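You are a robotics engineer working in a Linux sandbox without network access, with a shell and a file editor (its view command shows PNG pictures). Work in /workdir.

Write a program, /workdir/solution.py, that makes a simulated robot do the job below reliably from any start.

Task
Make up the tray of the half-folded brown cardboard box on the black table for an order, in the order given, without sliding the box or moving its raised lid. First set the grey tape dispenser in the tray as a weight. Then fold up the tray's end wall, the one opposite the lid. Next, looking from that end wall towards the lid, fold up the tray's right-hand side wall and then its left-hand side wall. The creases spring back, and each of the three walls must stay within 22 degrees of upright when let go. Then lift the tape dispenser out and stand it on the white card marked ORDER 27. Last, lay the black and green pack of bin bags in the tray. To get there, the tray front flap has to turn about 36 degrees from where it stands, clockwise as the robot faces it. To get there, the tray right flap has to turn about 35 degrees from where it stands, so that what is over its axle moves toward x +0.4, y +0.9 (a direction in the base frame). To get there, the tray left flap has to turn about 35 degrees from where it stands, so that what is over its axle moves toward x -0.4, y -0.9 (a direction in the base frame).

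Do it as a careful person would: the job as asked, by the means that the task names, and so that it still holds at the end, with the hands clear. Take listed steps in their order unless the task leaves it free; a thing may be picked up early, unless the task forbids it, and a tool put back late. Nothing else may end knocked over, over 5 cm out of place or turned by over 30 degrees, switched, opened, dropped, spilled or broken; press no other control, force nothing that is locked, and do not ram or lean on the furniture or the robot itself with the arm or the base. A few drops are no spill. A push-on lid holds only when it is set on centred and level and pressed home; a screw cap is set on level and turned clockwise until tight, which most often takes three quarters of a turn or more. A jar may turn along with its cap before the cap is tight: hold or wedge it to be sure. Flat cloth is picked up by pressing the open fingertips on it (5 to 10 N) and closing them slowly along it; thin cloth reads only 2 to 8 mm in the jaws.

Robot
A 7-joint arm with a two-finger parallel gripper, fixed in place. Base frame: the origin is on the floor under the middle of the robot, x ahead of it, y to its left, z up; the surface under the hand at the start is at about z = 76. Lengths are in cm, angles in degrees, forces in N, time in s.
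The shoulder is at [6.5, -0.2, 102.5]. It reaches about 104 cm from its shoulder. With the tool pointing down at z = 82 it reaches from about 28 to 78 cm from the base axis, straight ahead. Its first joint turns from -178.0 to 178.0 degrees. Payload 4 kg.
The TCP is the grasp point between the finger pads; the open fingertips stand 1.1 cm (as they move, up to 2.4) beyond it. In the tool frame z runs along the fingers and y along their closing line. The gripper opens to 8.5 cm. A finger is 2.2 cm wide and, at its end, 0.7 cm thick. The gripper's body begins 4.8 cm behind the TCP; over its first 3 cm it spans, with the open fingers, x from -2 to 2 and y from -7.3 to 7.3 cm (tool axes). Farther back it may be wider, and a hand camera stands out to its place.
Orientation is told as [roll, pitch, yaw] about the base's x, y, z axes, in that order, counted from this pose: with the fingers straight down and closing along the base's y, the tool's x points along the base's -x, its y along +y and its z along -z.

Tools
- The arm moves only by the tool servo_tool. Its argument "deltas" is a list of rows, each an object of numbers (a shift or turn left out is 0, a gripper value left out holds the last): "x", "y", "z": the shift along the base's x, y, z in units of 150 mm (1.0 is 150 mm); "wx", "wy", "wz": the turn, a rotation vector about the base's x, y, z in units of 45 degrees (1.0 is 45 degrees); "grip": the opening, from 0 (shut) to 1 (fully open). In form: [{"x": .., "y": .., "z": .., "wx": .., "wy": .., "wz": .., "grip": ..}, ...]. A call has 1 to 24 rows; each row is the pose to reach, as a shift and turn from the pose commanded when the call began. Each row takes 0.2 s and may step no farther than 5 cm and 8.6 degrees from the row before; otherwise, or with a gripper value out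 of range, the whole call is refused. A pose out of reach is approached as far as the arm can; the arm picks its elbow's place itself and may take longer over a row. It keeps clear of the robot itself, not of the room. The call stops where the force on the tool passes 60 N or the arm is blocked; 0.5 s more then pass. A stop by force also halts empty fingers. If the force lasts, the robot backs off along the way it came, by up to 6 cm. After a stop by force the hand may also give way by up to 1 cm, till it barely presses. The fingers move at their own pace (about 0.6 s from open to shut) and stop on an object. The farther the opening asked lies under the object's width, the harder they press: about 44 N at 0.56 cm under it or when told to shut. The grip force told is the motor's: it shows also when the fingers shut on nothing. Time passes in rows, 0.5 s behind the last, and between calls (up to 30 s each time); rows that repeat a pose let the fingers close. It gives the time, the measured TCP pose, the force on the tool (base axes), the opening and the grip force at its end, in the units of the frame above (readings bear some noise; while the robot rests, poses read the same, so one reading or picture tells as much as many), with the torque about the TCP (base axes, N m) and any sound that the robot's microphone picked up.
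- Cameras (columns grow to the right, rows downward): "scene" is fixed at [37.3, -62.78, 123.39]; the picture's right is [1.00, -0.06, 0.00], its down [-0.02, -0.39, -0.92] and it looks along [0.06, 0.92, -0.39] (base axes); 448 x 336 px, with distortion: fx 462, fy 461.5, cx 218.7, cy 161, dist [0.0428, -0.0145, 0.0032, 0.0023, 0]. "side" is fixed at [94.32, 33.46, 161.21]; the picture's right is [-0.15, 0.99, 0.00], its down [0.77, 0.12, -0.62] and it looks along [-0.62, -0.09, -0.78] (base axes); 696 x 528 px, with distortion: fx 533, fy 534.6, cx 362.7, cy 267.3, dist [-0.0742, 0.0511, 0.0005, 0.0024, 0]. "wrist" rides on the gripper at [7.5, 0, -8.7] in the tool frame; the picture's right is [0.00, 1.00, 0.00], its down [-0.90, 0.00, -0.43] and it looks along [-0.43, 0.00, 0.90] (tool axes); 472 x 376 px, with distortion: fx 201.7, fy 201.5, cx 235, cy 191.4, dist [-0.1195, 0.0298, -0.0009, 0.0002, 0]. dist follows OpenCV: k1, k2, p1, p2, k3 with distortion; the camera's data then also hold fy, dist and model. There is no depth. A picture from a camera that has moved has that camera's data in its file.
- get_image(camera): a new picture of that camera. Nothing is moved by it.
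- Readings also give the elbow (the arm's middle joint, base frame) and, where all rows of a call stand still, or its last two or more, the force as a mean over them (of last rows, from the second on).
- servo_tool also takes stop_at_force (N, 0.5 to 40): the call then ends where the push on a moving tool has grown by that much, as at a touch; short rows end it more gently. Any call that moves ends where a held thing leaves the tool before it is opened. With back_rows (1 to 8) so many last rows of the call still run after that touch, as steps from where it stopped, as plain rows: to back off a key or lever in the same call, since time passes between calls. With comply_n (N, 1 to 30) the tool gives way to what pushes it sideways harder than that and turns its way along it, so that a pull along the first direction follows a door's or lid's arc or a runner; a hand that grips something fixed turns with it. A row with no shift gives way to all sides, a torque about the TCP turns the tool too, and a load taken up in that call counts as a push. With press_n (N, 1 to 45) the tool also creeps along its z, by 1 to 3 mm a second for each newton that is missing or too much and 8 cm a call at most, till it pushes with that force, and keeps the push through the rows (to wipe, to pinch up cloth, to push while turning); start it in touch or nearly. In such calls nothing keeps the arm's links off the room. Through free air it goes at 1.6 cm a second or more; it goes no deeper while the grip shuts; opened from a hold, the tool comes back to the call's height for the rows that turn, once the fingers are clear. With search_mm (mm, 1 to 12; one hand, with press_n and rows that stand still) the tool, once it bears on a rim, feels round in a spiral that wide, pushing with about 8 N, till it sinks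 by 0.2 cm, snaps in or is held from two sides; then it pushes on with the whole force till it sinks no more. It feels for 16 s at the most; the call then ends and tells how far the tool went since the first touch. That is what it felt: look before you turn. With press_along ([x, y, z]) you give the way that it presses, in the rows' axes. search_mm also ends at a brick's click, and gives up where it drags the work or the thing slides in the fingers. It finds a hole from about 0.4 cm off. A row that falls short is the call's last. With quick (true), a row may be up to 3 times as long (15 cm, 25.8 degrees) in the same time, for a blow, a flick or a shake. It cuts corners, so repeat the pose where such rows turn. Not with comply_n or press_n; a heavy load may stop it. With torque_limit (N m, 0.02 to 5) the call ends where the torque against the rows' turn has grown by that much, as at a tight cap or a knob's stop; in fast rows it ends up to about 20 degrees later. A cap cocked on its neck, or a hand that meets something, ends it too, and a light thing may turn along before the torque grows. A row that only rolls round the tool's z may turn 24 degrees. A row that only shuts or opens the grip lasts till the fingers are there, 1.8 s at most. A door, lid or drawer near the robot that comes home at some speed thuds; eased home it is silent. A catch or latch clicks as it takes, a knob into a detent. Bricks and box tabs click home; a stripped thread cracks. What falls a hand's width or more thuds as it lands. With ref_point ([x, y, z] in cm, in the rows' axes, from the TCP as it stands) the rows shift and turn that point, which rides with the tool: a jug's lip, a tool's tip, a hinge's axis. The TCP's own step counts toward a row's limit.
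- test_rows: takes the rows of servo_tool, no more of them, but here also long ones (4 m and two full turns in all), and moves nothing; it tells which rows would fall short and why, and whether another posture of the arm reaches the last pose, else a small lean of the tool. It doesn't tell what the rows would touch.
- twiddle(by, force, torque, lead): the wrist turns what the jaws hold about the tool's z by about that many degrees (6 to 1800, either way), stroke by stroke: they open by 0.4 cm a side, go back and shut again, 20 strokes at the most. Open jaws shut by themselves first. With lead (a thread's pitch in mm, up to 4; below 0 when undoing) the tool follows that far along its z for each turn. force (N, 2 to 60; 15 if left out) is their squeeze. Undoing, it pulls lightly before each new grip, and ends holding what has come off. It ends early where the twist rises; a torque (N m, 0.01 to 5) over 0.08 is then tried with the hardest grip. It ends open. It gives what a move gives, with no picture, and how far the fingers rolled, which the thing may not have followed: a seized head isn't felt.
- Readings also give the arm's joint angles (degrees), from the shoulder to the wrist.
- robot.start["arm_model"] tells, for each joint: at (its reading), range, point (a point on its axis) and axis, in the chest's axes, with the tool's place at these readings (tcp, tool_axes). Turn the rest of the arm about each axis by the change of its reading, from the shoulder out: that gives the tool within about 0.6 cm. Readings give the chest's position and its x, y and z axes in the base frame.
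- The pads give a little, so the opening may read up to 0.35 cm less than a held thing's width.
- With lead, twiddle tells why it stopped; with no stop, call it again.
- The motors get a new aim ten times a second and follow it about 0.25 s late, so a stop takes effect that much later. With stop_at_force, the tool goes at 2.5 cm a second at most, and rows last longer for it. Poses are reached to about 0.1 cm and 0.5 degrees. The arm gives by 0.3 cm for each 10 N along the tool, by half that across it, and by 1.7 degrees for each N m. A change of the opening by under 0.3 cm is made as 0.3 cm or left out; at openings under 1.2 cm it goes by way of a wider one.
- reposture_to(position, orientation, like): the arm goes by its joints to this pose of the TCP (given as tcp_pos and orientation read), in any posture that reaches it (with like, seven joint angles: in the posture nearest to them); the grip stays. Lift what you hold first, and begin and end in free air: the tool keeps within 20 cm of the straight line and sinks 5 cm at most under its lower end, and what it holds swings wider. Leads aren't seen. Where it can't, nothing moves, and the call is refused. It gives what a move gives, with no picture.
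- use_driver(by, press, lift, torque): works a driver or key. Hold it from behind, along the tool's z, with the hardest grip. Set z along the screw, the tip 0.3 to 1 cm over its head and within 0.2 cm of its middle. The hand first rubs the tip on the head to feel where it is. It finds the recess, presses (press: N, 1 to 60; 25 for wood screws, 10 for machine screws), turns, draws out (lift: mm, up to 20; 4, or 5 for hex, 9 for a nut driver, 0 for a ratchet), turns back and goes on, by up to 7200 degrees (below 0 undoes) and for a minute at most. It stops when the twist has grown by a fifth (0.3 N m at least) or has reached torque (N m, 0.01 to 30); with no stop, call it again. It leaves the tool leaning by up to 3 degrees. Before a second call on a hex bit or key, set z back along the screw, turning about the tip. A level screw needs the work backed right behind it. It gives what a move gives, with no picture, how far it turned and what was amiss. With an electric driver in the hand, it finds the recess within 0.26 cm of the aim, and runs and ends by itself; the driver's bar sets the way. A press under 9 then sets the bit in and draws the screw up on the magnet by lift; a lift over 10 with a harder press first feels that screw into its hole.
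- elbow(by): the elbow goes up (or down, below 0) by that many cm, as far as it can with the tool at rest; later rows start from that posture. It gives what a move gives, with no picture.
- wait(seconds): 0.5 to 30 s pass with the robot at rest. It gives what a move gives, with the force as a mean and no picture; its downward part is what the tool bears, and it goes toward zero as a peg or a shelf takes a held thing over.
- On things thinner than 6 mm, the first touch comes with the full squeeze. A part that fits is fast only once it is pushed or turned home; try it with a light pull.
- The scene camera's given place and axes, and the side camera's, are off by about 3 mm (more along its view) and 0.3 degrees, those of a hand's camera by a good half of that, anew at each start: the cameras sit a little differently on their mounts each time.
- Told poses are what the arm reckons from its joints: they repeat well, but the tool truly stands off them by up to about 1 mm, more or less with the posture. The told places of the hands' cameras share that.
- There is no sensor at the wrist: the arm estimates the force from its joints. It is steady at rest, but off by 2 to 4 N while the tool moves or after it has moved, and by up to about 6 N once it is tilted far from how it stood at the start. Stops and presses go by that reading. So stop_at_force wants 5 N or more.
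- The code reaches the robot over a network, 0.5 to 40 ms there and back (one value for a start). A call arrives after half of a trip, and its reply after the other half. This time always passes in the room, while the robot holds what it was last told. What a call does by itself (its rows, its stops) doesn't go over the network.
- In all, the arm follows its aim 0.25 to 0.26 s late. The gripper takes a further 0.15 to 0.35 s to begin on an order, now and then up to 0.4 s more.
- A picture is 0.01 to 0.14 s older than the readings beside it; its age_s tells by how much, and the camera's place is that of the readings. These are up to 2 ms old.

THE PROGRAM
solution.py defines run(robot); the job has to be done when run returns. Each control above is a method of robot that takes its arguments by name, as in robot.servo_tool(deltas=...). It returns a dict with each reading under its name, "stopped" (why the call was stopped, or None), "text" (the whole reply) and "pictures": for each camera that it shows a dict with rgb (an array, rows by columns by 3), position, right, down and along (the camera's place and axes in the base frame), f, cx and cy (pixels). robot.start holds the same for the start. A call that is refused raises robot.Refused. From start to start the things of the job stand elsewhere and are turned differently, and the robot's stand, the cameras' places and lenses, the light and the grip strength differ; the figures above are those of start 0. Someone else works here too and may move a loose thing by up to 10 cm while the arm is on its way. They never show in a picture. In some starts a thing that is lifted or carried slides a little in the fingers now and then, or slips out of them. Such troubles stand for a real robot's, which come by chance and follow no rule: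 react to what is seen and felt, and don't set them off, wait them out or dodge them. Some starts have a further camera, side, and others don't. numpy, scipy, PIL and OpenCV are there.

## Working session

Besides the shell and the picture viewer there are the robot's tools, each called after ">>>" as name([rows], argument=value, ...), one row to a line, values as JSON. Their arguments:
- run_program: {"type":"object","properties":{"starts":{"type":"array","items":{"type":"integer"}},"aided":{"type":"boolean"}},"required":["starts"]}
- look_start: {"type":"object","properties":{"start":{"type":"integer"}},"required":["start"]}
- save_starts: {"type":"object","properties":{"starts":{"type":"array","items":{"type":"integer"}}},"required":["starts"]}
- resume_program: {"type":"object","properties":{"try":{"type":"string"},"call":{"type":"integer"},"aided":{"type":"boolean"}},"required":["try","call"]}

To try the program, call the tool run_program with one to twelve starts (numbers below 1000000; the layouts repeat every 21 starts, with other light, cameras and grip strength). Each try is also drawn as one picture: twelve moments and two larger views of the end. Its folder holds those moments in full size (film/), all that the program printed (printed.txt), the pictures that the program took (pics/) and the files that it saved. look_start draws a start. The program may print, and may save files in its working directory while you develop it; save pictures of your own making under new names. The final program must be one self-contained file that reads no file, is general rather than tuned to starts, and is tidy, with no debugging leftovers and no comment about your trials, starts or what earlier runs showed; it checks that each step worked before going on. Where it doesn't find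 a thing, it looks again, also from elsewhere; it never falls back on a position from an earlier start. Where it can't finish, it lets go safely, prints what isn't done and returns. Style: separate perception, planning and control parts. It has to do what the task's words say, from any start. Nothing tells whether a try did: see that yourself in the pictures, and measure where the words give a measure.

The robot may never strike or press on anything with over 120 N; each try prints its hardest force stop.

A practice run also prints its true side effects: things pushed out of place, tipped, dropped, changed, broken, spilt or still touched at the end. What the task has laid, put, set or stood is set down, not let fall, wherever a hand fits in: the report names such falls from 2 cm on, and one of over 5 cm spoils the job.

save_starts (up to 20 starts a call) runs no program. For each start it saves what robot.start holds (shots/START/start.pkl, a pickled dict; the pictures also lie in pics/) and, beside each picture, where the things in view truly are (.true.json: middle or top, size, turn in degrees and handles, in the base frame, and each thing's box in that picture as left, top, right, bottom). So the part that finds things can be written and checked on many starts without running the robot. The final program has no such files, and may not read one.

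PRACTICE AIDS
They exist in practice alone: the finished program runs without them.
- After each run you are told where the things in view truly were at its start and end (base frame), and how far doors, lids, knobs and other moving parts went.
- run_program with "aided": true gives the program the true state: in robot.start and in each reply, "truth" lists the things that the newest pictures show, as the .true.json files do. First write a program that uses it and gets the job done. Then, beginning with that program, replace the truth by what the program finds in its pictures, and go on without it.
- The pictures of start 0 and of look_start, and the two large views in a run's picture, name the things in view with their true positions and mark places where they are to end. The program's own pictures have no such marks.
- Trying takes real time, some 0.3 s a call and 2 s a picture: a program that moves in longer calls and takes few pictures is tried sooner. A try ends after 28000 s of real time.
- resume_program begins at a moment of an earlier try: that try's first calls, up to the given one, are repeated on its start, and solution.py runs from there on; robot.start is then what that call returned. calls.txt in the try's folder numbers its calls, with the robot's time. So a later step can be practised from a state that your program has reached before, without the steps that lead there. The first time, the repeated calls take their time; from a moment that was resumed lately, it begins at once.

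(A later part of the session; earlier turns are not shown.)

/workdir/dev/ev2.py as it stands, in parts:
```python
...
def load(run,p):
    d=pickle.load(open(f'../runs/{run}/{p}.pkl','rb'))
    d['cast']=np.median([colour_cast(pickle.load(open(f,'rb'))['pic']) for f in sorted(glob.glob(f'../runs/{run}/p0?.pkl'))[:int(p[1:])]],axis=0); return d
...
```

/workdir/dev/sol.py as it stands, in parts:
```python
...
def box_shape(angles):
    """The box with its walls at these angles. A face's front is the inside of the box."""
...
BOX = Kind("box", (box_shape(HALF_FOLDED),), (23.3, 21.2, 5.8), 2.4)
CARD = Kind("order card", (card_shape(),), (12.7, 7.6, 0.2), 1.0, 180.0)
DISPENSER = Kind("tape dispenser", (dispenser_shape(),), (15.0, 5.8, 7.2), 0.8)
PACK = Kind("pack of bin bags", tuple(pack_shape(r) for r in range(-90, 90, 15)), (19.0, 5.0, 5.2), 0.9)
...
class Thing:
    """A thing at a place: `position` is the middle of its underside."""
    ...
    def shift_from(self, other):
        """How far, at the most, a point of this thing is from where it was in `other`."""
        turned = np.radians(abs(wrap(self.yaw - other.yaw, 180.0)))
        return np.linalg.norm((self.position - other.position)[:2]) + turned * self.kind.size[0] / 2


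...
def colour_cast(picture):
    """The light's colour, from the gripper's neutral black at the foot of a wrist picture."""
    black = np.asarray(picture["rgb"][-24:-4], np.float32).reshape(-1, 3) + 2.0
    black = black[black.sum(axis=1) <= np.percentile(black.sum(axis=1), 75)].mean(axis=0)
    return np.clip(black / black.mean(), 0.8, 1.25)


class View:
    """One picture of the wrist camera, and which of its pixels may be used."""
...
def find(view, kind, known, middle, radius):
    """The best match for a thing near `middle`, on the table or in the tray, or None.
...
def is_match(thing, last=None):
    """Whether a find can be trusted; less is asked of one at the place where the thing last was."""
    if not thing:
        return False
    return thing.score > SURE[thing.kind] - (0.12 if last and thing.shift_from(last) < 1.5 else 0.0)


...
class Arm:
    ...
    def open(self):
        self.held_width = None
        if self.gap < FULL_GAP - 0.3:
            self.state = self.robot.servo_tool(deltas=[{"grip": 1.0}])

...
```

>>> run_program(starts=[116,117,118,119,120,121,122,123,124,125])

```text
start 116: the program ran to its end; ended at 382 s after 179 calls; force stops 0; side effects: bags tipped; bags was dropped, not set down; roll of bin bags was let fall 5 cm into its place; picture: runs/027_start116/film.png
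truly, at the start (base frame, cm): tape dispenser middle [64.3, -0.7, 79.6], turned 45.0 degrees; half-folded box middle [44.5, 23.4, 76.1], turned -25.0 degrees; tray front flap middle [32.5, 29.0, 78.4], turned to 54.0 degrees (shut 90.0, open 0.0); tray right flap middle [38.9, 12.5, 78.4], turned to 55.0 degrees (shut 90.0, open 0.0); tray left flap middle [49.2, 34.6, 78.4], turned to 55.0 degrees (shut 90.0, open 0.0); order card middle [20.5, 41.7, 76.1], turned 45.0 degrees; roll of bin bags middle [22.7, 62.2, 78.6], turned 45.0 degrees; box lid middle [-5.2, 71.4, 106.5], turned to -0.0 degrees (shut 0.0, open 98.0); takeaway box middle [-5.5, 71.2, 104.6], turned -138.0 degrees; box lid middle [-5.4, 71.9, 100.1], turned to -0.0 degrees (shut 0.0, open 98.0); takeaway box middle [-5.7, 71.7, 98.2], turned -139.0 degrees; takeaway box middle [-7.3, 72.7, 111.1], turned -139.0 degrees; box lid middle [-7.1, 73.0, 112.9], turned to -0.0 degrees (shut 0.0, open 98.0); box lid middle [-6.1, 72.5, 93.6], turned to -0.0 degrees (shut 0.0, open 98.0); takeaway box middle [-7.8, 73.3, 117.5], turned -138.0 degrees; box lid middle [-7.5, 73.6, 119.4], turned to -0.0 degrees (shut 0.0, open 98.0)
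truly, at the end (base frame, cm): tape dispenser middle [20.5, 42.0, 79.8], turned 46.0 degrees; half-folded box middle [44.6, 23.4, 76.1], turned -25.0 degrees; tray front flap middle [33.5, 28.5, 78.8], turned to 77.9 degrees (shut 90.0, open 0.0); tray right flap middle [39.6, 13.9, 78.9], turned to 88.5 degrees (shut 90.0, open 0.0); tray left flap middle [48.6, 33.3, 78.9], turned to 87.7 degrees (shut 90.0, open 0.0); order card middle [20.5, 41.7, 76.1], turned 45.0 degrees; roll of bin bags middle [19.8, 64.8, 78.4], turned 44.0 degrees; tray left corner tab middle [38.6, 36.7, 79.8], turned to 116.8 degrees (shut 90.0, open 0.0); tray right corner tab middle [30.6, 19.3, 79.8], turned to 118.3 degrees (shut 90.0, open 0.0); kitchen roll pack middle [59.7, 60.1, 106.0], turned -46.0 degrees; lid left corner tab middle [65.1, 25.8, 100.7], turned to 85.4 degrees (shut 85.0, open 0.0); kitchen roll pack middle [60.1, 60.1, 126.0], turned -45.0 degrees; lid front flap middle [61.2, 15.6, 100.0], turned to 74.0 degrees (shut 74.0, open 0.0); lid right corner tab middle [55.9, 6.1, 100.7], turned to 85.4 degrees (shut 85.0, open 0.0)
truly, parts that move: tray front flap turns from 90 (shut) to 0 (open) degrees: 54 at the start, 53.9 to 100.3 on the way, 77.9 at the end; tray right flap turns from 90 (shut) to 0 (open) degrees: 55 at the start, 54.9 to 106.2 on the way, 88.5 at the end; tray left flap turns from 90 (shut) to 0 (open) degrees: 55 at the start, 54.9 to 105.4 on the way, 87.7 at the end; box lid turns from 0 (shut) to 98 (open) degrees: -0 at the start, -0 to -0 on the way, -0 at the end; box lid turns from 0 (shut) to 98 (open) degrees: -0 at the start, -0 to -0 on the way, -0 at the end; box lid turns from 0 (shut) to 98 (open) degrees: -0 at the start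, -0 to -0 on the way, -0 at the end; box lid turns from 0 (shut) to 98 (open) degrees: -0 at the start, -0 to -0 on the way, -0 at the end; box lid turns from 0 (shut) to 98 (open) degrees: -0 at the start, -0 to -0 on the way, -0 at the end
Trying again: the tape dispenser is not where it was.
Trying again: the thing slipped out of the fingers.
Trying again: the pack of bin bags is not where it was.
Trying again: the pack of bin bags is not where it was.
Trying again: the pack of bin bags is not where it was.
Trying again: the pack of bin bags is not where it was.
Trying again: the pack of bin bags is not where it was.
Trying again: the pack of bin bags is not where it was.
Trying again: the pack of bin bags is not where it was.
Stopped, because the pack of bin bags could not be put in its place.
Not done: lay the pack of bin bags in the tray; see that the pack lies the right way up; see that the walls are still up.

start 117: the program ran to its end; ended at 280 s after 121 calls; force stops 0; side effects: none; picture: runs/027_start117/film.png
truly, at the start (base frame, cm): tape dispenser middle [75.0, -4.2, 79.6], turned 45.0 degrees; half-folded box middle [55.2, 19.8, 76.1], turned -25.0 degrees; tray front flap middle [43.1, 25.4, 78.4], turned to 54.0 degrees (shut 90.0, open 0.0); tray right flap middle [49.6, 9.0, 78.4], turned to 55.0 degrees (shut 90.0, open 0.0); tray left flap middle [59.9, 31.1, 78.4], turned to 55.0 degrees (shut 90.0, open 0.0); order card middle [31.1, 38.2, 76.1], turned 45.0 degrees; roll of bin bags middle [33.3, 58.6, 78.6], turned 45.0 degrees; lid right corner tab middle [66.5, 2.5, 100.7], turned to 85.4 degrees (shut 85.0, open 0.0); lid right flap middle [65.2, 1.6, 88.5], turned to 73.0 degrees (shut 73.0, open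 0.0); tray right corner tab middle [39.5, 15.5, 79.8], turned to 81.0 degrees (shut 90.0, open 0.0); lid front flap middle [71.8, 12.0, 100.0], turned to 74.0 degrees (shut 74.0, open 0.0); lid right back tab middle [63.2, 2.0, 77.6], turned to 87.7 degrees (shut 88.0, open 0.0); lid top flap middle [72.9, 11.5, 87.4], turned to 82.0 degrees (shut 82.0, open 0.0); lid left corner tab middle [75.7, 22.3, 100.7], turned to 85.4 degrees (shut 85.0, open 0.0); lid back flap middle [68.5, 13.6, 76.1], turned to -0.0 degrees (shut 98.0, open 0.0); lid left flap middle [75.6, 23.8, 88.5], turned to 73.0 degrees (shut 73.0, open 0.0)
truly, at the end (base frame, cm): tape dispenser middle [30.7, 38.2, 79.8], turned -135.0 degrees; half-folded box middle [55.1, 19.7, 76.1], turned -25.0 degrees; tray front flap middle [44.0, 24.9, 78.8], turned to 77.9 degrees (shut 90.0, open 0.0); tray right flap middle [50.1, 10.1, 78.9], turned to 85.5 degrees (shut 90.0, open 0.0); tray left flap middle [59.2, 29.5, 78.9], turned to 90.2 degrees (shut 90.0, open 0.0); order card middle [31.1, 38.2, 76.1], turned 45.0 degrees; roll of bin bags middle [55.3, 19.4, 78.8], turned -25.0 degrees; lid right corner tab middle [66.4, 2.4, 100.7], turned to 85.4 degrees (shut 85.0, open 0.0); lid front flap middle [71.8, 12.0, 100.0], turned to 74.0 degrees (shut 74.0, open 0.0); lid left corner tab middle [75.7, 22.2, 100.7], turned to 85.4 degrees (shut 85.0, open 0.0); tray right corner tab middle [41.1, 15.6, 79.8], turned to 114.1 degrees (shut 90.0, open 0.0); lid right flap middle [65.2, 1.5, 88.5], turned to 73.0 degrees (shut 73.0, open 0.0); tray left corner tab middle [49.1, 33.0, 79.7], turned to 121.1 degrees (shut 90.0, open 0.0); lid top flap middle [72.8, 11.5, 87.4], turned to 82.0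 degrees (shut 82.0, open 0.0); lid left flap middle [75.6, 23.7, 88.5], turned to 73.0 degrees (shut 73.0, open 0.0); lid right back tab middle [63.2, 1.9, 77.6], turned to 87.7 degrees (shut 88.0, open 0.0)
truly, parts that move: tray front flap turns from 90 (shut) to 0 (open) degrees: 54 at the start, 53.9 to 100.1 on the way, 77.9 at the end; tray right flap turns from 90 (shut) to 0 (open) degrees: 55 at the start, 54.9 to 103.5 on the way, 85.5 at the end; tray left flap turns from 90 (shut) to 0 (open) degrees: 55 at the start, 54.9 to 107.9 on the way, 90.2 at the end; lid right corner tab turns from 85 (shut) to 0 (open) degrees: 85.4 at the start, 85.4 to 85.4 on the way, 85.4 at the end; lid right flap turns from 73 (shut) to 0 (open) degrees: 73 at the start, 73 to 73 on the way, 73 at the end; tray right corner tab turns from 90 (shut) to 0 (open) degrees: 81 at the start, -0.1 to 132.1 on the way, 114.1 at the end; lid front flap turns from 74 (shut) to 0 (open) degrees: 74 at the start, 74 to 74 on the way, 74 at the end; lid right back tab turns from 88 (shut) to 0 (open) degrees: 87.7 at the start, 87.7 to 87.7 on the way, 87.7 at the end
Trying again: the pack of bin bags is not where it was.
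Done.

start 118: the program ran to its end; ended at 240 s after 111 calls; force stops 0; side effects: none; picture: runs/027_start118/film.png
truly, at the start (base frame, cm): tape dispenser middle [67.9, -4.2, 79.6], turned 45.0 degrees; half-folded box middle [48.1, 19.8, 76.1], turned -25.0 degrees; tray front flap middle [36.0, 25.4, 78.4], turned to 54.0 degrees (shut 90.0, open 0.0); tray right flap middle [42.5, 9.0, 78.4], turned to 55.0 degrees (shut 90.0, open 0.0); tray left flap middle [52.8, 31.1, 78.4], turned to 55.0 degrees (shut 90.0, open 0.0); order card middle [24.0, 38.2, 76.1], turned 45.0 degrees; roll of bin bags middle [26.2, 58.6, 78.6], turned 45.0 degrees; lid right corner tab middle [59.4, 2.5, 100.7], turned to 85.4 degrees (shut 85.0, open 0.0); lid right flap middle [58.1, 1.6, 88.5], turned to 73.0 degrees (shut 73.0, open 0.0); lid front flap middle [64.7, 12.1, 100.0], turned to 74.0 degrees (shut 74.0, open 0.0); lid right back tab middle [56.2, 2.0, 77.6], turned to 87.7 degrees (shut 88.0, open 0.0); lid top flap middle [65.8, 11.6, 87.4], turned to 82.0 degrees (shut 82.0, open 0.0); lid left corner tab middle [68.6, 22.3, 100.7], turned to 85.4 degrees (shut 85.0, open 0.0); tray right corner tab middle [32.4, 15.5, 79.8], turned to 81.0 degrees (shut 90.0, open 0.0); lid back flap middle [61.5, 13.6, 76.1], turned to -0.0 degrees (shut 98.0, open 0.0); lid left flap middle [68.5, 23.8, 88.5], turned to 73.0 degrees (shut 73.0, open 0.0)
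truly, at the end (base frame, cm): tape dispenser middle [23.8, 38.5, 79.8], turned -136.0 degrees; half-folded box middle [48.1, 19.8, 76.1], turned -25.0 degrees; tray front flap middle [37.0, 25.0, 78.8], turned to 79.1 degrees (shut 90.0, open 0.0); tray right flap middle [43.2, 10.5, 78.9], turned to 90.1 degrees (shut 90.0, open 0.0); tray left flap middle [52.2, 29.9, 78.9], turned to 85.6 degrees (shut 90.0, open 0.0); order card middle [24.0, 38.2, 76.1], turned 45.0 degrees; roll of bin bags middle [48.1, 20.3, 78.8], turned -26.0 degrees; lid front flap middle [64.7, 12.1, 100.0], turned to 74.0 degrees (shut 74.0, open 0.0); lid right corner tab middle [59.4, 2.5, 100.7], turned to 85.4 degrees (shut 85.0, open 0.0); lid left corner tab middle [68.6, 22.3, 100.7], turned to 85.4 degrees (shut 85.0, open 0.0); lid right flap middle [58.1, 1.6, 88.5], turned to 73.0 degrees (shut 73.0, open 0.0); lid top flap middle [65.8, 11.6, 87.4], turned to 82.0 degrees (shut 82.0, open 0.0); tray right corner tab middle [34.1, 15.9, 79.7], turned to 122.9 degrees (shut 90.0, open 0.0); lid left flap middle [68.5, 23.9, 88.5], turned to 73.0 degrees (shut 73.0, open 0.0); tray left corner tab middle [42.3, 33.2, 79.8], turned to 115.0 degrees (shut 90.0, open 0.0); lid right back tab middle [56.2, 2.1, 77.6], turned to 87.7 degrees (shut 88.0, open 0.0)
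truly, parts that move: tray front flap turns from 90 (shut) to 0 (open) degrees: 54 at the start, 53.9 to 101.4 on the way, 79.1 at the end; tray right flap turns from 90 (shut) to 0 (open) degrees: 55 at the start, 54.9 to 107.9 on the way, 90.1 at the end; tray left flap turns from 90 (shut) to 0 (open) degrees: 55 at the start, 54.9 to 103.5 on the way, 85.6 at the end; lid right corner tab turns from 85 (shut) to 0 (open) degrees: 85.4 at the start, 85.4 to 85.4 on the way, 85.4 at the end; lid right flap turns from 73 (shut) to 0 (open) degrees: 73 at the start, 73 to 73 on the way, 73 at the end; lid front flap turns from 74 (shut) to 0 (open) degrees: 74 at the start, 74 to 74 on the way, 74 at the end; lid right back tab turns from 88 (shut) to 0 (open) degrees: 87.7 at the start, 87.7 to 87.7 on the way, 87.7 at the end; lid top flap turns from 82 (shut) to 0 (open) degrees: 82 at the start, 82 to 82 on the way, 82 at the end
Done.

start 119: the program ran to its end; ended at 278 s after 127 calls; force stops 0; side effects: none; picture: runs/027_start119/film.png
truly, at the start (base frame, cm): tape dispenser middle [64.3, 6.4, 79.6], turned 45.0 degrees; half-folded box middle [44.5, 30.4, 76.1], turned -25.0 degrees; tray front flap middle [32.5, 36.0, 78.4], turned to 54.0 degrees (shut 90.0, open 0.0); tray right flap middle [38.9, 19.6, 78.4], turned to 55.0 degrees (shut 90.0, open 0.0); tray left flap middle [49.2, 41.7, 78.4], turned to 55.0 degrees (shut 90.0, open 0.0); order card middle [20.5, 48.8, 76.1], turned 45.0 degrees; roll of bin bags middle [22.7, 69.2, 78.6], turned 45.0 degrees; lid right corner tab middle [55.9, 13.1, 100.7], turned to 85.4 degrees (shut 85.0, open 0.0); lid right flap middle [54.6, 12.2, 88.5], turned to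 73.0 degrees (shut 73.0, open 0.0); lid front flap middle [61.2, 22.7, 100.0], turned to 74.0 degrees (shut 74.0, open 0.0); lid top flap middle [62.3, 22.2, 87.4], turned to 82.0 degrees (shut 82.0, open 0.0); lid right back tab middle [52.6, 12.6, 77.6], turned to 87.7 degrees (shut 88.0, open 0.0); lid left corner tab middle [65.1, 32.9, 100.7], turned to 85.4 degrees (shut 85.0, open 0.0); tray right corner tab middle [28.8, 26.1, 79.8], turned to 81.0 degrees (shut 90.0, open 0.0); lid back flap middle [57.9, 24.2, 76.1], turned to -0.0 degrees (shut 98.0, open 0.0); lid left flap middle [65.0, 34.4, 88.5], turned to 73.0 degrees (shut 73.0, open 0.0)
truly, at the end (base frame, cm): tape dispenser middle [20.4, 48.8, 79.8], turned 45.0 degrees; half-folded box middle [45.1, 30.2, 76.1], turned -25.0 degrees; tray front flap middle [33.9, 35.5, 78.8], turned to 76.4 degrees (shut 90.0, open 0.0); tray right flap middle [40.0, 20.7, 78.9], turned to 86.2 degrees (shut 90.0, open 0.0); tray left flap middle [49.2, 40.0, 78.9], turned to 89.4 degrees (shut 90.0, open 0.0); order card middle [20.5, 48.8, 76.1], turned 45.0 degrees; roll of bin bags middle [45.1, 30.1, 78.8], turned -25.0 degrees; lid right corner tab middle [56.2, 12.8, 100.7], turned to 85.4 degrees (shut 85.0, open 0.0); lid front flap middle [61.6, 22.3, 100.0], turned to 74.0 degrees (shut 74.0, open 0.0); lid left corner tab middle [65.6, 32.5, 100.7], turned to 85.4 degrees (shut 85.0, open 0.0); lid right flap middle [55.0, 11.9, 88.5], turned to 73.0 degrees (shut 73.0, open 0.0); tray right corner tab middle [30.9, 26.2, 79.8], turned to 114.0 degrees (shut 90.0, open 0.0); lid top flap middle [62.7, 21.8, 87.4], turned to 82.0 degrees (shut 82.0, open 0.0); lid left flap middle [65.5, 34.1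, 88.5], turned to 73.0 degrees (shut 73.0, open 0.0); tray left corner tab middle [39.1, 43.6, 79.8], turned to 118.2 degrees (shut 90.0, open 0.0); lid right back tab middle [53.0, 12.4, 77.6], turned to 87.7 degrees (shut 88.0, open 0.0)
truly, parts that move: tray front flap turns from 90 (shut) to 0 (open) degrees: 54 at the start, 53.9 to 98.5 on the way, 76.4 at the end; tray right flap turns from 90 (shut) to 0 (open) degrees: 55 at the start, 54.9 to 104.9 on the way, 86.2 at the end; tray left flap turns from 90 (shut) to 0 (open) degrees: 55 at the start, 54.9 to 107.4 on the way, 89.4 at the end; lid right corner tab turns from 85 (shut) to 0 (open) degrees: 85.4 at the start, 85.4 to 85.4 on the way, 85.4 at the end; lid right flap turns from 73 (shut) to 0 (open) degrees: 73 at the start, 73 to 73 on the way, 73 at the end; lid front flap turns from 74 (shut) to 0 (open) degrees: 74 at the start, 74 to 74 on the way, 74 at the end; lid top flap turns from 82 (shut) to 0 (open) degrees: 82 at the start, 82 to 82 on the way, 82 at the end; lid right back tab turns from 88 (shut) to 0 (open) degrees: 87.7 at the start, 87.7 to 87.7 on the way, 87.7 at the end
Trying again: the thing slipped out of the fingers.
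Done.

start 120: the program ran to its end; ended at 246 s after 111 calls; force stops 0; side effects: none; picture: runs/027_start120/film.png
truly, at the start (base frame, cm): tape dispenser middle [67.9, -4.2, 79.6], turned 45.0 degrees; half-folded box middle [48.1, 19.8, 76.1], turned -25.0 degrees; tray front flap middle [36.0, 25.4, 78.4], turned to 54.0 degrees (shut 90.0, open 0.0); tray right flap middle [42.5, 9.0, 78.4], turned to 55.0 degrees (shut 90.0, open 0.0); tray left flap middle [52.8, 31.1, 78.4], turned to 55.0 degrees (shut 90.0, open 0.0); order card middle [24.0, 38.2, 76.1], turned 45.0 degrees; roll of bin bags middle [26.2, 58.6, 78.6], turned 45.0 degrees; lid front flap middle [64.7, 12.1, 100.0], turned to 74.0 degrees (shut 74.0, open 0.0); lid right corner tab middle [59.4, 2.5, 100.7], turned to 85.4 degrees (shut 85.0, open 0.0); lid left corner tab middle [68.6, 22.3, 100.7], turned to 85.4 degrees (shut 85.0, open 0.0); lid right flap middle [58.1, 1.6, 88.5], turned to 73.0 degrees (shut 73.0, open 0.0); lid top flap middle [65.8, 11.6, 87.4], turned to 82.0 degrees (shut 82.0, open 0.0); lid left flap middle [68.5, 23.8, 88.5], turned to 73.0 degrees (shut 73.0, open 0.0); lid right back tab middle [56.2, 2.0, 77.6], turned to 87.7 degrees (shut 88.0, open 0.0); lid back flap middle [61.5, 13.6, 76.1], turned to -0.0 degrees (shut 98.0, open 0.0); tray right corner tab middle [32.4, 15.5, 79.8], turned to 81.0 degrees (shut 90.0, open 0.0)
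truly, at the end (base frame, cm): tape dispenser middle [23.9, 38.3, 79.8], turned -135.0 degrees; half-folded box middle [48.1, 19.8, 76.1], turned -25.0 degrees; tray front flap middle [37.0, 24.9, 78.8], turned to 79.0 degrees (shut 90.0, open 0.0); tray right flap middle [43.1, 10.3, 78.9], turned to 88.6 degrees (shut 90.0, open 0.0); tray left flap middle [52.1, 29.6, 78.9], turned to 89.0 degrees (shut 90.0, open 0.0); order card middle [24.0, 38.2, 76.1], turned 45.0 degrees; roll of bin bags middle [48.0, 19.7, 78.8], turned -26.0 degrees; lid front flap middle [64.7, 12.0, 100.0], turned to 74.0 degrees (shut 74.0, open 0.0); lid right corner tab middle [59.4, 2.5, 100.7], turned to 85.4 degrees (shut 85.0, open 0.0); lid left corner tab middle [68.6, 22.2, 100.7], turned to 85.4 degrees (shut 85.0, open 0.0); lid right flap middle [58.1, 1.6, 88.5], turned to 73.0 degrees (shut 73.0, open 0.0); lid top flap middle [65.8, 11.5, 87.4], turned to 82.0 degrees (shut 82.0, open 0.0); tray right corner tab middle [34.1, 15.8, 79.7], turned to 120.1 degrees (shut 90.0, open 0.0); lid left flap middle [68.5, 23.8, 88.5], turned to 73.0 degrees (shut 73.0, open 0.0); tray left corner tab middle [42.1, 33.0, 79.7], turned to 120.8 degrees (shut 90.0, open 0.0); lid right back tab middle [56.2, 2.0, 77.6], turned to 87.7 degrees (shut 88.0, open 0.0)
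truly, parts that move: tray front flap turns from 90 (shut) to 0 (open) degrees: 54 at the start, 53.9 to 100.8 on the way, 79 at the end; tray right flap turns from 90 (shut) to 0 (open) degrees: 55 at the start, 54.9 to 106.5 on the way, 88.6 at the end; tray left flap turns from 90 (shut) to 0 (open) degrees: 55 at the start, 54.9 to 106.8 on the way, 89 at the end; lid front flap turns from 74 (shut) to 0 (open) degrees: 74 at the start, 74 to 74 on the way, 74 at the end; lid right corner tab turns from 85 (shut) to 0 (open) degrees: 85.4 at the start, 85.4 to 85.4 on the way, 85.4 at the end; lid left corner tab turns from 85 (shut) to 0 (open) degrees: 85.4 at the start, 85.4 to 85.4 on the way, 85.4 at the end; lid right flap turns from 73 (shut) to 0 (open) degrees: 73 at the start, 73 to 73 on the way, 73 at the end; lid top flap turns from 82 (shut) to 0 (open) degrees: 82 at the start, 82 to 82 on the way, 82 at the end
Done.

start 121: the program ran to its end; ended at 273 s after 121 calls; force stops 0; side effects: none; picture: runs/027_start121/film.png
truly, at the start (base frame, cm): tape dispenser middle [75.0, 2.9, 79.6], turned 45.0 degrees; half-folded box middle [55.1, 26.9, 76.1], turned -25.0 degrees; tray front flap middle [43.1, 32.5, 78.4], turned to 54.0 degrees (shut 90.0, open 0.0); tray right flap middle [49.5, 16.1, 78.4], turned to 55.0 degrees (shut 90.0, open 0.0); tray left flap middle [59.8, 38.1, 78.4], turned to 55.0 degrees (shut 90.0, open 0.0); order card middle [31.1, 45.3, 76.1], turned 45.0 degrees; roll of bin bags middle [33.3, 65.7, 78.6], turned 45.0 degrees; lid right corner tab middle [66.5, 9.6, 100.7], turned to 85.4 degrees (shut 85.0, open 0.0); lid right flap middle [65.2, 8.7, 88.5], turned to 73.0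 degrees (shut 73.0, open 0.0); lid front flap middle [71.8, 19.1, 100.0], turned to 74.0 degrees (shut 74.0, open 0.0); tray right corner tab middle [39.4, 22.6, 79.8], turned to 81.0 degrees (shut 90.0, open 0.0); lid right back tab middle [63.2, 9.1, 77.6], turned to 87.7 degrees (shut 88.0, open 0.0); lid top flap middle [72.9, 18.6, 87.4], turned to 82.0 degrees (shut 82.0, open 0.0); lid left corner tab middle [75.7, 29.4, 100.7], turned to 85.4 degrees (shut 85.0, open 0.0); lid back flap middle [68.5, 20.7, 76.1], turned to -0.0 degrees (shut 98.0, open 0.0); lid left flap middle [75.6, 30.9, 88.5], turned to 73.0 degrees (shut 73.0, open 0.0)
truly, at the end (base frame, cm): tape dispenser middle [30.5, 44.8, 79.8], turned -134.0 degrees; half-folded box middle [55.2, 26.9, 76.1], turned -25.0 degrees; tray front flap middle [44.2, 32.0, 78.9], turned to 80.5 degrees (shut 90.0, open 0.0); tray right flap middle [50.2, 17.3, 78.9], turned to 86.5 degrees (shut 90.0, open 0.0); tray left flap middle [59.2, 36.7, 78.9], turned to 89.4 degrees (shut 90.0, open 0.0); order card middle [31.1, 45.3, 76.1], turned 45.0 degrees; roll of bin bags middle [55.0, 26.9, 78.8], turned -25.0 degrees; lid right corner tab middle [66.5, 9.6, 100.7], turned to 85.4 degrees (shut 85.0, open 0.0); lid front flap middle [71.8, 19.1, 100.0], turned to 74.0 degrees (shut 74.0, open 0.0); tray right corner tab middle [41.3, 22.8, 79.7], turned to 117.6 degrees (shut 90.0, open 0.0); lid right flap middle [65.2, 8.6, 88.5], turned to 73.0 degrees (shut 73.0, open 0.0); lid left corner tab middle [75.7, 29.3, 100.7], turned to 85.4 degrees (shut 85.0, open 0.0); tray left corner tab middle [49.3, 40.0, 79.7], turned to 123.1 degrees (shut 90.0, open 0.0); lid top flap middle [72.9, 18.6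, 87.4], turned to 82.0 degrees (shut 82.0, open 0.0); lid left flap middle [75.6, 30.9, 88.5], turned to 73.0 degrees (shut 73.0, open 0.0); lid right back tab middle [63.3, 9.1, 77.6], turned to 87.7 degrees (shut 88.0, open 0.0)
truly, parts that move: tray front flap turns from 90 (shut) to 0 (open) degrees: 54 at the start, 53.9 to 102.5 on the way, 80.5 at the end; tray right flap turns from 90 (shut) to 0 (open) degrees: 55 at the start, 54.9 to 104.3 on the way, 86.5 at the end; tray left flap turns from 90 (shut) to 0 (open) degrees: 55 at the start, 54.9 to 106.7 on the way, 89.4 at the end; lid right corner tab turns from 85 (shut) to 0 (open) degrees: 85.4 at the start, 85.4 to 85.4 on the way, 85.4 at the end; lid right flap turns from 73 (shut) to 0 (open) degrees: 73 at the start, 73 to 73 on the way, 73 at the end; lid front flap turns from 74 (shut) to 0 (open) degrees: 74 at the start, 74 to 74 on the way, 74 at the end; tray right corner tab turns from 90 (shut) to 0 (open) degrees: 81 at the start, -0.1 to 134.5 on the way, 117.6 at the end; lid right back tab turns from 88 (shut) to 0 (open) degrees: 87.7 at the start, 87.7 to 87.7 on the way, 87.7 at the end
Done.

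start 122: the program ran to its end; ended at 271 s after 122 calls; force stops 0; side effects: none; picture: runs/027_start122/film.png
truly, at the start (base frame, cm): tape dispenser middle [60.8, 2.9, 79.6], turned 45.0 degrees; half-folded box middle [41.0, 26.9, 76.1], turned -25.0 degrees; tray front flap middle [29.0, 32.5, 78.4], turned to 54.0 degrees (shut 90.0, open 0.0); tray right flap middle [35.4, 16.0, 78.4], turned to 55.0 degrees (shut 90.0, open 0.0); tray left flap middle [45.7, 38.1, 78.4], turned to 55.0 degrees (shut 90.0, open 0.0); order card middle [17.0, 45.3, 76.1], turned 45.0 degrees; roll of bin bags middle [19.1, 65.7, 78.6], turned 45.0 degrees; lid right corner tab middle [52.3, 9.6, 100.7], turned to 85.4 degrees (shut 85.0, open 0.0); lid front flap middle [57.6, 19.1, 100.0], turned to 74.0 degrees (shut 74.0, open 0.0); lid right flap middle [51.1, 8.7, 88.5], turned to 73.0 degrees (shut 73.0, open 0.0); lid top flap middle [58.7, 18.6, 87.4], turned to 82.0 degrees (shut 82.0, open 0.0); lid left corner tab middle [61.5, 29.3, 100.7], turned to 85.4 degrees (shut 85.0, open 0.0); lid right back tab middle [49.1, 9.1, 77.6], turned to 87.7 degrees (shut 88.0, open 0.0); lid left flap middle [61.4, 30.9, 88.5], turned to 73.0 degrees (shut 73.0, open 0.0); lid back flap middle [54.4, 20.6, 76.1], turned to -0.0 degrees (shut 98.0, open 0.0); lid left back tab middle [59.9, 32.1, 77.6], turned to 87.7 degrees (shut 88.0, open 0.0)
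truly, at the end (base frame, cm): tape dispenser middle [16.8, 45.4, 79.8], turned 45.0 degrees; half-folded box middle [41.0, 26.9, 76.1], turned -25.0 degrees; tray front flap middle [29.9, 32.1, 78.8], turned to 77.9 degrees (shut 90.0, open 0.0); tray right flap middle [36.0, 17.4, 78.9], turned to 87.4 degrees (shut 90.0, open 0.0); tray left flap middle [45.0, 36.7, 78.9], turned to 89.6 degrees (shut 90.0, open 0.0); order card middle [17.0, 45.3, 76.1], turned 45.0 degrees; roll of bin bags middle [40.9, 26.8, 78.8], turned -25.0 degrees; lid front flap middle [57.6, 19.1, 100.0], turned to 74.0 degrees (shut 74.0, open 0.0); lid right corner tab middle [52.3, 9.6, 100.7], turned to 85.4 degrees (shut 85.0, open 0.0); lid left corner tab middle [61.5, 29.4, 100.7], turned to 85.4 degrees (shut 85.0, open 0.0); lid right flap middle [51.1, 8.7, 88.5], turned to 73.0 degrees (shut 73.0, open 0.0); lid top flap middle [58.7, 18.6, 87.4], turned to 82.0 degrees (shut 82.0, open 0.0); lid left flap middle [61.4, 30.9, 88.5], turned to 73.0 degrees (shut 73.0, open 0.0); tray right corner tab middle [27.0, 22.9, 79.8], turned to 117.1 degrees (shut 90.0, open 0.0); tray left corner tab middle [35.0, 40.2, 79.8], turned to 119.8 degrees (shut 90.0, open 0.0); lid back flap middle [54.4, 20.7, 76.1], turned to -0.0 degrees (shut 98.0, open 0.0)
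truly, parts that move: tray front flap turns from 90 (shut) to 0 (open) degrees: 54 at the start, 53.9 to 99.6 on the way, 77.9 at the end; tray right flap turns from 90 (shut) to 0 (open) degrees: 55 at the start, 54.9 to 105.2 on the way, 87.4 at the end; tray left flap turns from 90 (shut) to 0 (open) degrees: 55 at the start, 54.9 to 107.4 on the way, 89.6 at the end; lid right corner tab turns from 85 (shut) to 0 (open) degrees: 85.4 at the start, 85.4 to 85.4 on the way, 85.4 at the end; lid front flap turns from 74 (shut) to 0 (open) degrees: 74 at the start, 74 to 74 on the way, 74 at the end; lid right flap turns from 73 (shut) to 0 (open) degrees: 73 at the start, 73 to 73 on the way, 73 at the end; lid top flap turns from 82 (shut) to 0 (open) degrees: 82 at the start, 82 to 82 on the way, 82 at the end; lid left corner tab turns from 85 (shut) to 0 (open) degrees: 85.4 at the start, 85.4 to 85.4 on the way, 85.4 at the end
Trying again: the pack of bin bags is not where it was.
Done.

start 123: the program ran to its end; ended at 273 s after 121 calls; force stops 0; side effects: none; picture: runs/027_start123/film.png
truly, at the start (base frame, cm): tape dispenser middle [75.0, 2.9, 79.6], turned 45.0 degrees; half-folded box middle [55.1, 26.9, 76.1], turned -25.0 degrees; tray front flap middle [43.1, 32.5, 78.4], turned to 54.0 degrees (shut 90.0, open 0.0); tray right flap middle [49.5, 16.1, 78.4], turned to 55.0 degrees (shut 90.0, open 0.0); tray left flap middle [59.8, 38.1, 78.4], turned to 55.0 degrees (shut 90.0, open 0.0); order card middle [31.1, 45.3, 76.1], turned 45.0 degrees; roll of bin bags middle [33.3, 65.7, 78.6], turned 45.0 degrees; lid right corner tab middle [66.5, 9.6, 100.7], turned to 85.4 degrees (shut 85.0, open 0.0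); lid right flap middle [65.2, 8.7, 88.5], turned to 73.0 degrees (shut 73.0, open 0.0); tray right corner tab middle [39.4, 22.6, 79.8], turned to 81.0 degrees (shut 90.0, open 0.0); lid front flap middle [71.8, 19.1, 100.0], turned to 74.0 degrees (shut 74.0, open 0.0); lid right back tab middle [63.2, 9.1, 77.6], turned to 87.7 degrees (shut 88.0, open 0.0); lid top flap middle [72.9, 18.6, 87.4], turned to 82.0 degrees (shut 82.0, open 0.0); lid left corner tab middle [75.7, 29.4, 100.7], turned to 85.4 degrees (shut 85.0, open 0.0); lid back flap middle [68.5, 20.7, 76.1], turned to -0.0 degrees (shut 98.0, open 0.0); tray left corner tab middle [48.4, 42.1, 79.7], turned to 64.0 degrees (shut 90.0, open 0.0)
truly, at the end (base frame, cm): tape dispenser middle [30.8, 45.1, 79.8], turned -136.0 degrees; half-folded box middle [55.2, 26.9, 76.1], turned -25.0 degrees; tray front flap middle [44.2, 32.0, 78.9], turned to 81.0 degrees (shut 90.0, open 0.0); tray right flap middle [50.2, 17.5, 78.9], turned to 89.1 degrees (shut 90.0, open 0.0); tray left flap middle [59.2, 36.8, 78.9], turned to 88.1 degrees (shut 90.0, open 0.0); order card middle [31.1, 45.3, 76.1], turned 45.0 degrees; roll of bin bags middle [55.2, 26.6, 78.8], turned -25.0 degrees; lid right corner tab middle [66.5, 9.6, 100.7], turned to 85.4 degrees (shut 85.0, open 0.0); lid front flap middle [71.8, 19.1, 100.0], turned to 74.0 degrees (shut 74.0, open 0.0); tray right corner tab middle [41.3, 23.0, 79.7], turned to 123.0 degrees (shut 90.0, open 0.0); lid right flap middle [65.2, 8.7, 88.5], turned to 73.0 degrees (shut 73.0, open 0.0); lid left corner tab middle [75.7, 29.4, 100.7], turned to 85.4 degrees (shut 85.0, open 0.0); tray left corner tab middle [49.3, 40.1, 79.7], turned to 121.2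 degrees (shut 90.0, open 0.0); lid top flap middle [72.9, 18.6, 87.4], turned to 82.0 degrees (shut 82.0, open 0.0); lid left flap middle [75.6, 30.9, 88.5], turned to 73.0 degrees (shut 73.0, open 0.0); lid right back tab middle [63.2, 9.1, 77.6], turned to 87.7 degrees (shut 88.0, open 0.0)
truly, parts that move: tray front flap turns from 90 (shut) to 0 (open) degrees: 54 at the start, 53.9 to 103.2 on the way, 81 at the end; tray right flap turns from 90 (shut) to 0 (open) degrees: 55 at the start, 54.9 to 106.9 on the way, 89.1 at the end; tray left flap turns from 90 (shut) to 0 (open) degrees: 55 at the start, 54.9 to 105.9 on the way, 88.1 at the end; lid right corner tab turns from 85 (shut) to 0 (open) degrees: 85.4 at the start, 85.4 to 85.4 on the way, 85.4 at the end; lid right flap turns from 73 (shut) to 0 (open) degrees: 73 at the start, 73 to 73 on the way, 73 at the end; tray right corner tab turns from 90 (shut) to 0 (open) degrees: 81 at the start, 81 to 141 on the way, 123 at the end; lid front flap turns from 74 (shut) to 0 (open) degrees: 74 at the start, 74 to 74 on the way, 74 at the end; lid right back tab turns from 88 (shut) to 0 (open) degrees: 87.7 at the start, 87.7 to 87.7 on the way, 87.7 at the end
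Done.

start 124: the program ran to its end; ended at 267 s after 121 calls; force stops 0; side effects: none; picture: runs/027_start124/film.png
truly, at the start (base frame, cm): tape dispenser middle [71.4, -0.7, 79.6], turned 45.0 degrees; half-folded box middle [51.6, 23.4, 76.1], turned -25.0 degrees; tray front flap middle [39.6, 29.0, 78.4], turned to 54.0 degrees (shut 90.0, open 0.0); tray right flap middle [46.0, 12.5, 78.4], turned to 55.0 degrees (shut 90.0, open 0.0); tray left flap middle [56.3, 34.6, 78.4], turned to 55.0 degrees (shut 90.0, open 0.0); order card middle [27.6, 41.7, 76.1], turned 45.0 degrees; roll of bin bags middle [29.7, 62.2, 78.6], turned 45.0 degrees; lid right corner tab middle [62.9, 6.1, 100.7], turned to 85.4 degrees (shut 85.0, open 0.0); lid right flap middle [61.7, 5.1, 88.5], turned to 73.0 degrees (shut 73.0, open 0.0); lid front flap middle [68.3, 15.6, 100.0], turned to 74.0 degrees (shut 74.0, open 0.0); lid top flap middle [69.3, 15.1, 87.4], turned to 82.0 degrees (shut 82.0, open 0.0); lid right back tab middle [59.7, 5.6, 77.6], turned to 87.7 degrees (shut 88.0, open 0.0); lid left corner tab middle [72.1, 25.8, 100.7], turned to 85.4 degrees (shut 85.0, open 0.0); tray right corner tab middle [35.9, 19.0, 79.8], turned to 81.0 degrees (shut 90.0, open 0.0); lid back flap middle [65.0, 17.1, 76.1], turned to -0.0 degrees (shut 98.0, open 0.0); lid left flap middle [72.0, 27.4, 88.5], turned to 73.0 degrees (shut 73.0, open 0.0)
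truly, at the end (base frame, cm): tape dispenser middle [26.7, 41.6, 79.8], turned -135.0 degrees; half-folded box middle [51.6, 23.3, 76.1], turned -25.0 degrees; tray front flap middle [40.6, 28.4, 78.9], turned to 80.4 degrees (shut 90.0, open 0.0); tray right flap middle [46.6, 13.8, 78.9], turned to 87.2 degrees (shut 90.0, open 0.0); tray left flap middle [55.7, 33.2, 78.9], turned to 88.5 degrees (shut 90.0, open 0.0); order card middle [27.6, 41.8, 76.1], turned 45.0 degrees; roll of bin bags middle [51.8, 23.1, 78.8], turned -25.0 degrees; lid right corner tab middle [62.9, 6.0, 100.7], turned to 85.4 degrees (shut 85.0, open 0.0); lid front flap middle [68.3, 15.6, 100.0], turned to 74.0 degrees (shut 74.0, open 0.0); lid left corner tab middle [72.1, 25.8, 100.7], turned to 85.4 degrees (shut 85.0, open 0.0); tray right corner tab middle [37.8, 19.3, 79.7], turned to 119.7 degrees (shut 90.0, open 0.0); lid right flap middle [61.7, 5.1, 88.5], turned to 73.0 degrees (shut 73.0, open 0.0); lid top flap middle [69.3, 15.1, 87.4], turned to 82.0 degrees (shut 82.0, open 0.0); tray left corner tab middle [45.8, 36.5, 79.7], turned to 121.5 degrees (shut 90.0, open 0.0); lid left flap middle [72.0, 27.3, 88.5], turned to 73.0 degrees (shut 73.0, open 0.0); lid right back tab middle [59.7, 5.5, 77.6], turned to 87.7 degrees (shut 88.0, open 0.0)
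truly, parts that move: tray front flap turns from 90 (shut) to 0 (open) degrees: 54 at the start, 53.9 to 102.6 on the way, 80.4 at the end; tray right flap turns from 90 (shut) to 0 (open) degrees: 55 at the start, 54.9 to 105.2 on the way, 87.2 at the end; tray left flap turns from 90 (shut) to 0 (open) degrees: 55 at the start, 54.9 to 106.3 on the way, 88.5 at the end; lid right corner tab turns from 85 (shut) to 0 (open) degrees: 85.4 at the start, 85.4 to 85.4 on the way, 85.4 at the end; lid right flap turns from 73 (shut) to 0 (open) degrees: 73 at the start, 73 to 73 on the way, 73 at the end; lid front flap turns from 74 (shut) to 0 (open) degrees: 74 at the start, 74 to 74 on the way, 74 at the end; lid top flap turns from 82 (shut) to 0 (open) degrees: 82 at the start, 82 to 82 on the way, 82 at the end; lid right back tab turns from 88 (shut) to 0 (open) degrees: 87.7 at the start, 87.7 to 87.7 on the way, 87.7 at the end
Done.

start 125: the program ran to its end; ended at 308 s after 132 calls; force stops 0; side effects: none; picture: runs/027_start125/film.png
truly, at the start (base frame, cm): tape dispenser middle [75.0, 2.8, 79.6], turned 45.0 degrees; half-folded box middle [55.2, 26.9, 76.1], turned -25.0 degrees; tray front flap middle [43.1, 32.5, 78.4], turned to 54.0 degrees (shut 90.0, open 0.0); tray right flap middle [49.6, 16.0, 78.4], turned to 55.0 degrees (shut 90.0, open 0.0); tray left flap middle [59.9, 38.1, 78.4], turned to 55.0 degrees (shut 90.0, open 0.0); order card middle [31.1, 45.3, 76.1], turned 45.0 degrees; roll of bin bags middle [33.3, 65.7, 78.6], turned 45.0 degrees; tray right corner tab middle [39.5, 22.6, 79.8], turned to 81.0 degrees (shut 90.0, open 0.0); tray left corner tab middle [48.5, 42.1, 79.7], turned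 to 64.0 degrees (shut 90.0, open 0.0); box lid middle [5.4, 75.0, 106.5], turned to -0.0 degrees (shut 0.0, open 98.0)
truly, at the end (base frame, cm): tape dispenser middle [30.8, 45.0, 79.8], turned -135.0 degrees; half-folded box middle [55.2, 26.9, 76.1], turned -25.0 degrees; tray front flap middle [44.3, 31.9, 78.9], turned to 82.7 degrees (shut 90.0, open 0.0); tray right flap middle [50.2, 17.5, 78.9], turned to 89.6 degrees (shut 90.0, open 0.0); tray left flap middle [59.3, 36.8, 78.9], turned to 87.2 degrees (shut 90.0, open 0.0); order card middle [31.1, 45.2, 76.1], turned 45.0 degrees; roll of bin bags middle [55.4, 26.8, 78.8], turned -25.0 degrees; lid right corner tab middle [66.5, 9.6, 100.7], turned to 85.4 degrees (shut 85.0, open 0.0); lid front flap middle [71.8, 19.1, 100.0], turned to 74.0 degrees (shut 74.0, open 0.0); tray right corner tab middle [41.4, 23.0, 79.7], turned to 125.9 degrees (shut 90.0, open 0.0); lid right flap middle [65.2, 8.6, 88.5], turned to 73.0 degrees (shut 73.0, open 0.0); lid left corner tab middle [75.7, 29.3, 100.7], turned to 85.4 degrees (shut 85.0, open 0.0); tray left corner tab middle [49.4, 40.0, 79.7], turned to 121.9 degrees (shut 90.0, open 0.0); lid top flap middle [72.9, 18.6, 87.4], turned to 82.0 degrees (shut 82.0, open 0.0); lid left flap middle [75.6, 30.9, 88.5], turned to 73.0 degrees (shut 73.0, open 0.0); lid right back tab middle [63.2, 9.1, 77.6], turned to 87.7 degrees (shut 88.0, open 0.0)
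truly, parts that move: tray front flap turns from 90 (shut) to 0 (open) degrees: 54 at the start, 53.9 to 104.8 on the way, 82.7 at the end; tray right flap turns from 90 (shut) to 0 (open) degrees: 55 at the start, 54.9 to 107.4 on the way, 89.6 at the end; tray left flap turns from 90 (shut) to 0 (open) degrees: 55 at the start, 54.9 to 105.1 on the way, 87.2 at the end; tray right corner tab turns from 90 (shut) to 0 (open) degrees: 81 at the start, 81 to 143.8 on the way, 125.9 at the end; tray left corner tab turns from 90 (shut) to 0 (open) degrees: 64 at the start, 64 to 139.8 on the way, 121.9 at the end; box lid turns from 0 (shut) to 98 (open) degrees: -0 at the start, -0 to -0 on the way, -0 at the end; lid right corner tab turns from 85 (shut) to 0 (open) degrees: 85.4 at the start, 85.4 to 85.4 on the way, 85.4 at the end; lid front flap turns from 74 (shut) to 0 (open) degrees: 74 at the start, 74 to 74 on the way, 74 at the end
Trying again: the pack of bin bags is not where it was.
Done.
```

```bash
cd /workdir; python - <<'E'
import json,glob
fs=sorted(glob.glob('runs/027_start116/pics/*_wrist.json'))
for f in fs[24:]:
    d=json.load(open(f)); print(f[-14:-11],[round(x) for x in d['position']],end='; ')
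E
echo; sed -n '96,135p' runs/027_start116/calls.txt | awk '{printf "%s:%s:%s ",$1,$2,substr($4,1,3)}'
```

```text
123 [13, 35, 111]; 125 [36, 27, 106]; 127 [36, 27, 106]; 129 [18, 57, 100]; 132 [18, 57, 92]; 135 [17, 57, 88]; 142 [36, 27, 106]; 144 [5, 44, 101]; 146 [6, 40, 101]; 149 [12, 56, 100]; 152 [36, 27, 106]; 154 [7, 41, 101]; 157 [8, 42, 104]; 159 [13, 57, 100]; 162 [36, 27, 106]; 165 [8, 41, 101]; 167 [8, 42, 104]; 169 [13, 57, 100]; 172 [36, 27, 106]; 175 [8, 41, 101]; 177 [8, 41, 104]; 179 [13, 57, 100]; 182 [36, 27, 106]; 185 [8, 41, 101]; 187 [8, 42, 104]; 189 [13, 57, 100]; 192 [36, 27, 106]; 195 [8, 41, 101]; 197 [8, 42, 104]; 199 [13, 57, 100]; 202 [36, 27, 106]; 205 [7, 42, 101]; 207 [8, 42, 104]; 209 [12, 57, 100]; 
96:217.9:ser 97:219.4:ser 98:220.6:ser 99:220.6:get 100:224.2:ser 101:224.2:get 102:226.1:ser 103:226.1:get 104:230.5:ser 105:230.5:get 106:235.9:ser 107:236.0:get 108:238.4:ser 109:240.8:ser 110:240.8:get 111:244.4:ser 112:246.2:ser 113:247.8:ser 114:249.3:ser 115:253.0:ser 116:253.1:get 117:257.8:ser 118:257.8:get 119:261.0:ser 120:261.0:get 121:264.8:ser 122:264.8:get 123:267.9:ser 124:271.6:ser 125:271.7:get 126:276.8:ser 127:276.8:get 128:279.0:ser 129:279.0:get 130:282.6:ser 131:282.6:get 132:286.3:ser 133:289.4:ser 134:289.5:get 135:294.6:ser 
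```

```bash
cd /workdir && python -c "
import cv2,numpy as np
ims=[cv2.imread('runs/027_start116/pics/%s_wrist.png'%n) for n in ('129','144','146','149','157','159')]
cv2.imwrite('view/b.png',np.vstack([np.hstack(ims[:3]),np.hstack(ims[3:])]))"; cd dev; OMP_NUM_THREADS=1 python - <<'E'
from sol import *
import json
R='../runs/027_start116/pics/%s_wrist.'
def pic(n):
    d=json.load(open(R%n+'json')); d['rgb']=cv2.imread(R%n+'png')[...,::-1]; return d
cast=np.median([colour_cast(pic(n)) for n in ('123','125','129','142','144','146','149','152')],axis=0)
K={BOX:Thing(BOX,box_shape((78,88,88)),np.array([44.6,23.4,76.]),-25.,0,(78,88,88)),CARD:Thing(CARD,CARD.shapes[0],np.array([20.5,41.7,76.]),45.),DISPENSER:Thing(DISPENSER,DISPENSER.shapes[0],np.array([20.5,42,76.2]),46.),PACK:Thing(PACK,PACK.shapes[6],np.array([22.7,62.2,76.]),45.)}
for n in ('144','146','149','154','157','159','165','167','169'):
    v=View(pic(n),cast,8.5); t=find(v,PACK,K,K[PACK].position,14.); print(n,t.position.round(1),round(t.yaw),t.shape.roll,round(t.score,2),is_match(t,K[PACK]),round(t.shift_from(K[PACK]),1))
    if is_match(t,K[PACK]): K[PACK]=t
E
```

```text
144 [17.8 62.9 76. ] -137 45 0.68 True 5.3
146 [17.7 61.2 76. ] -137 45 0.62 True 1.7
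149 [19.  64.7 76. ] -137 45 0.61 True 3.8
154 [18.  61.5 76. ] -137 45 0.62 True 3.4
157 [18.3 61.9 76. ] -137 45 0.63 True 0.5
159 [19.  64.8 76. ] -136 45 0.58 True 3.1
165 [18.  61.5 76. ] -137 45 0.63 True 3.6
167 [18.2 61.9 76. ] -137 45 0.63 True 0.4
169 [19.  64.7 76. ] -136 45 0.6 True 3.1
```

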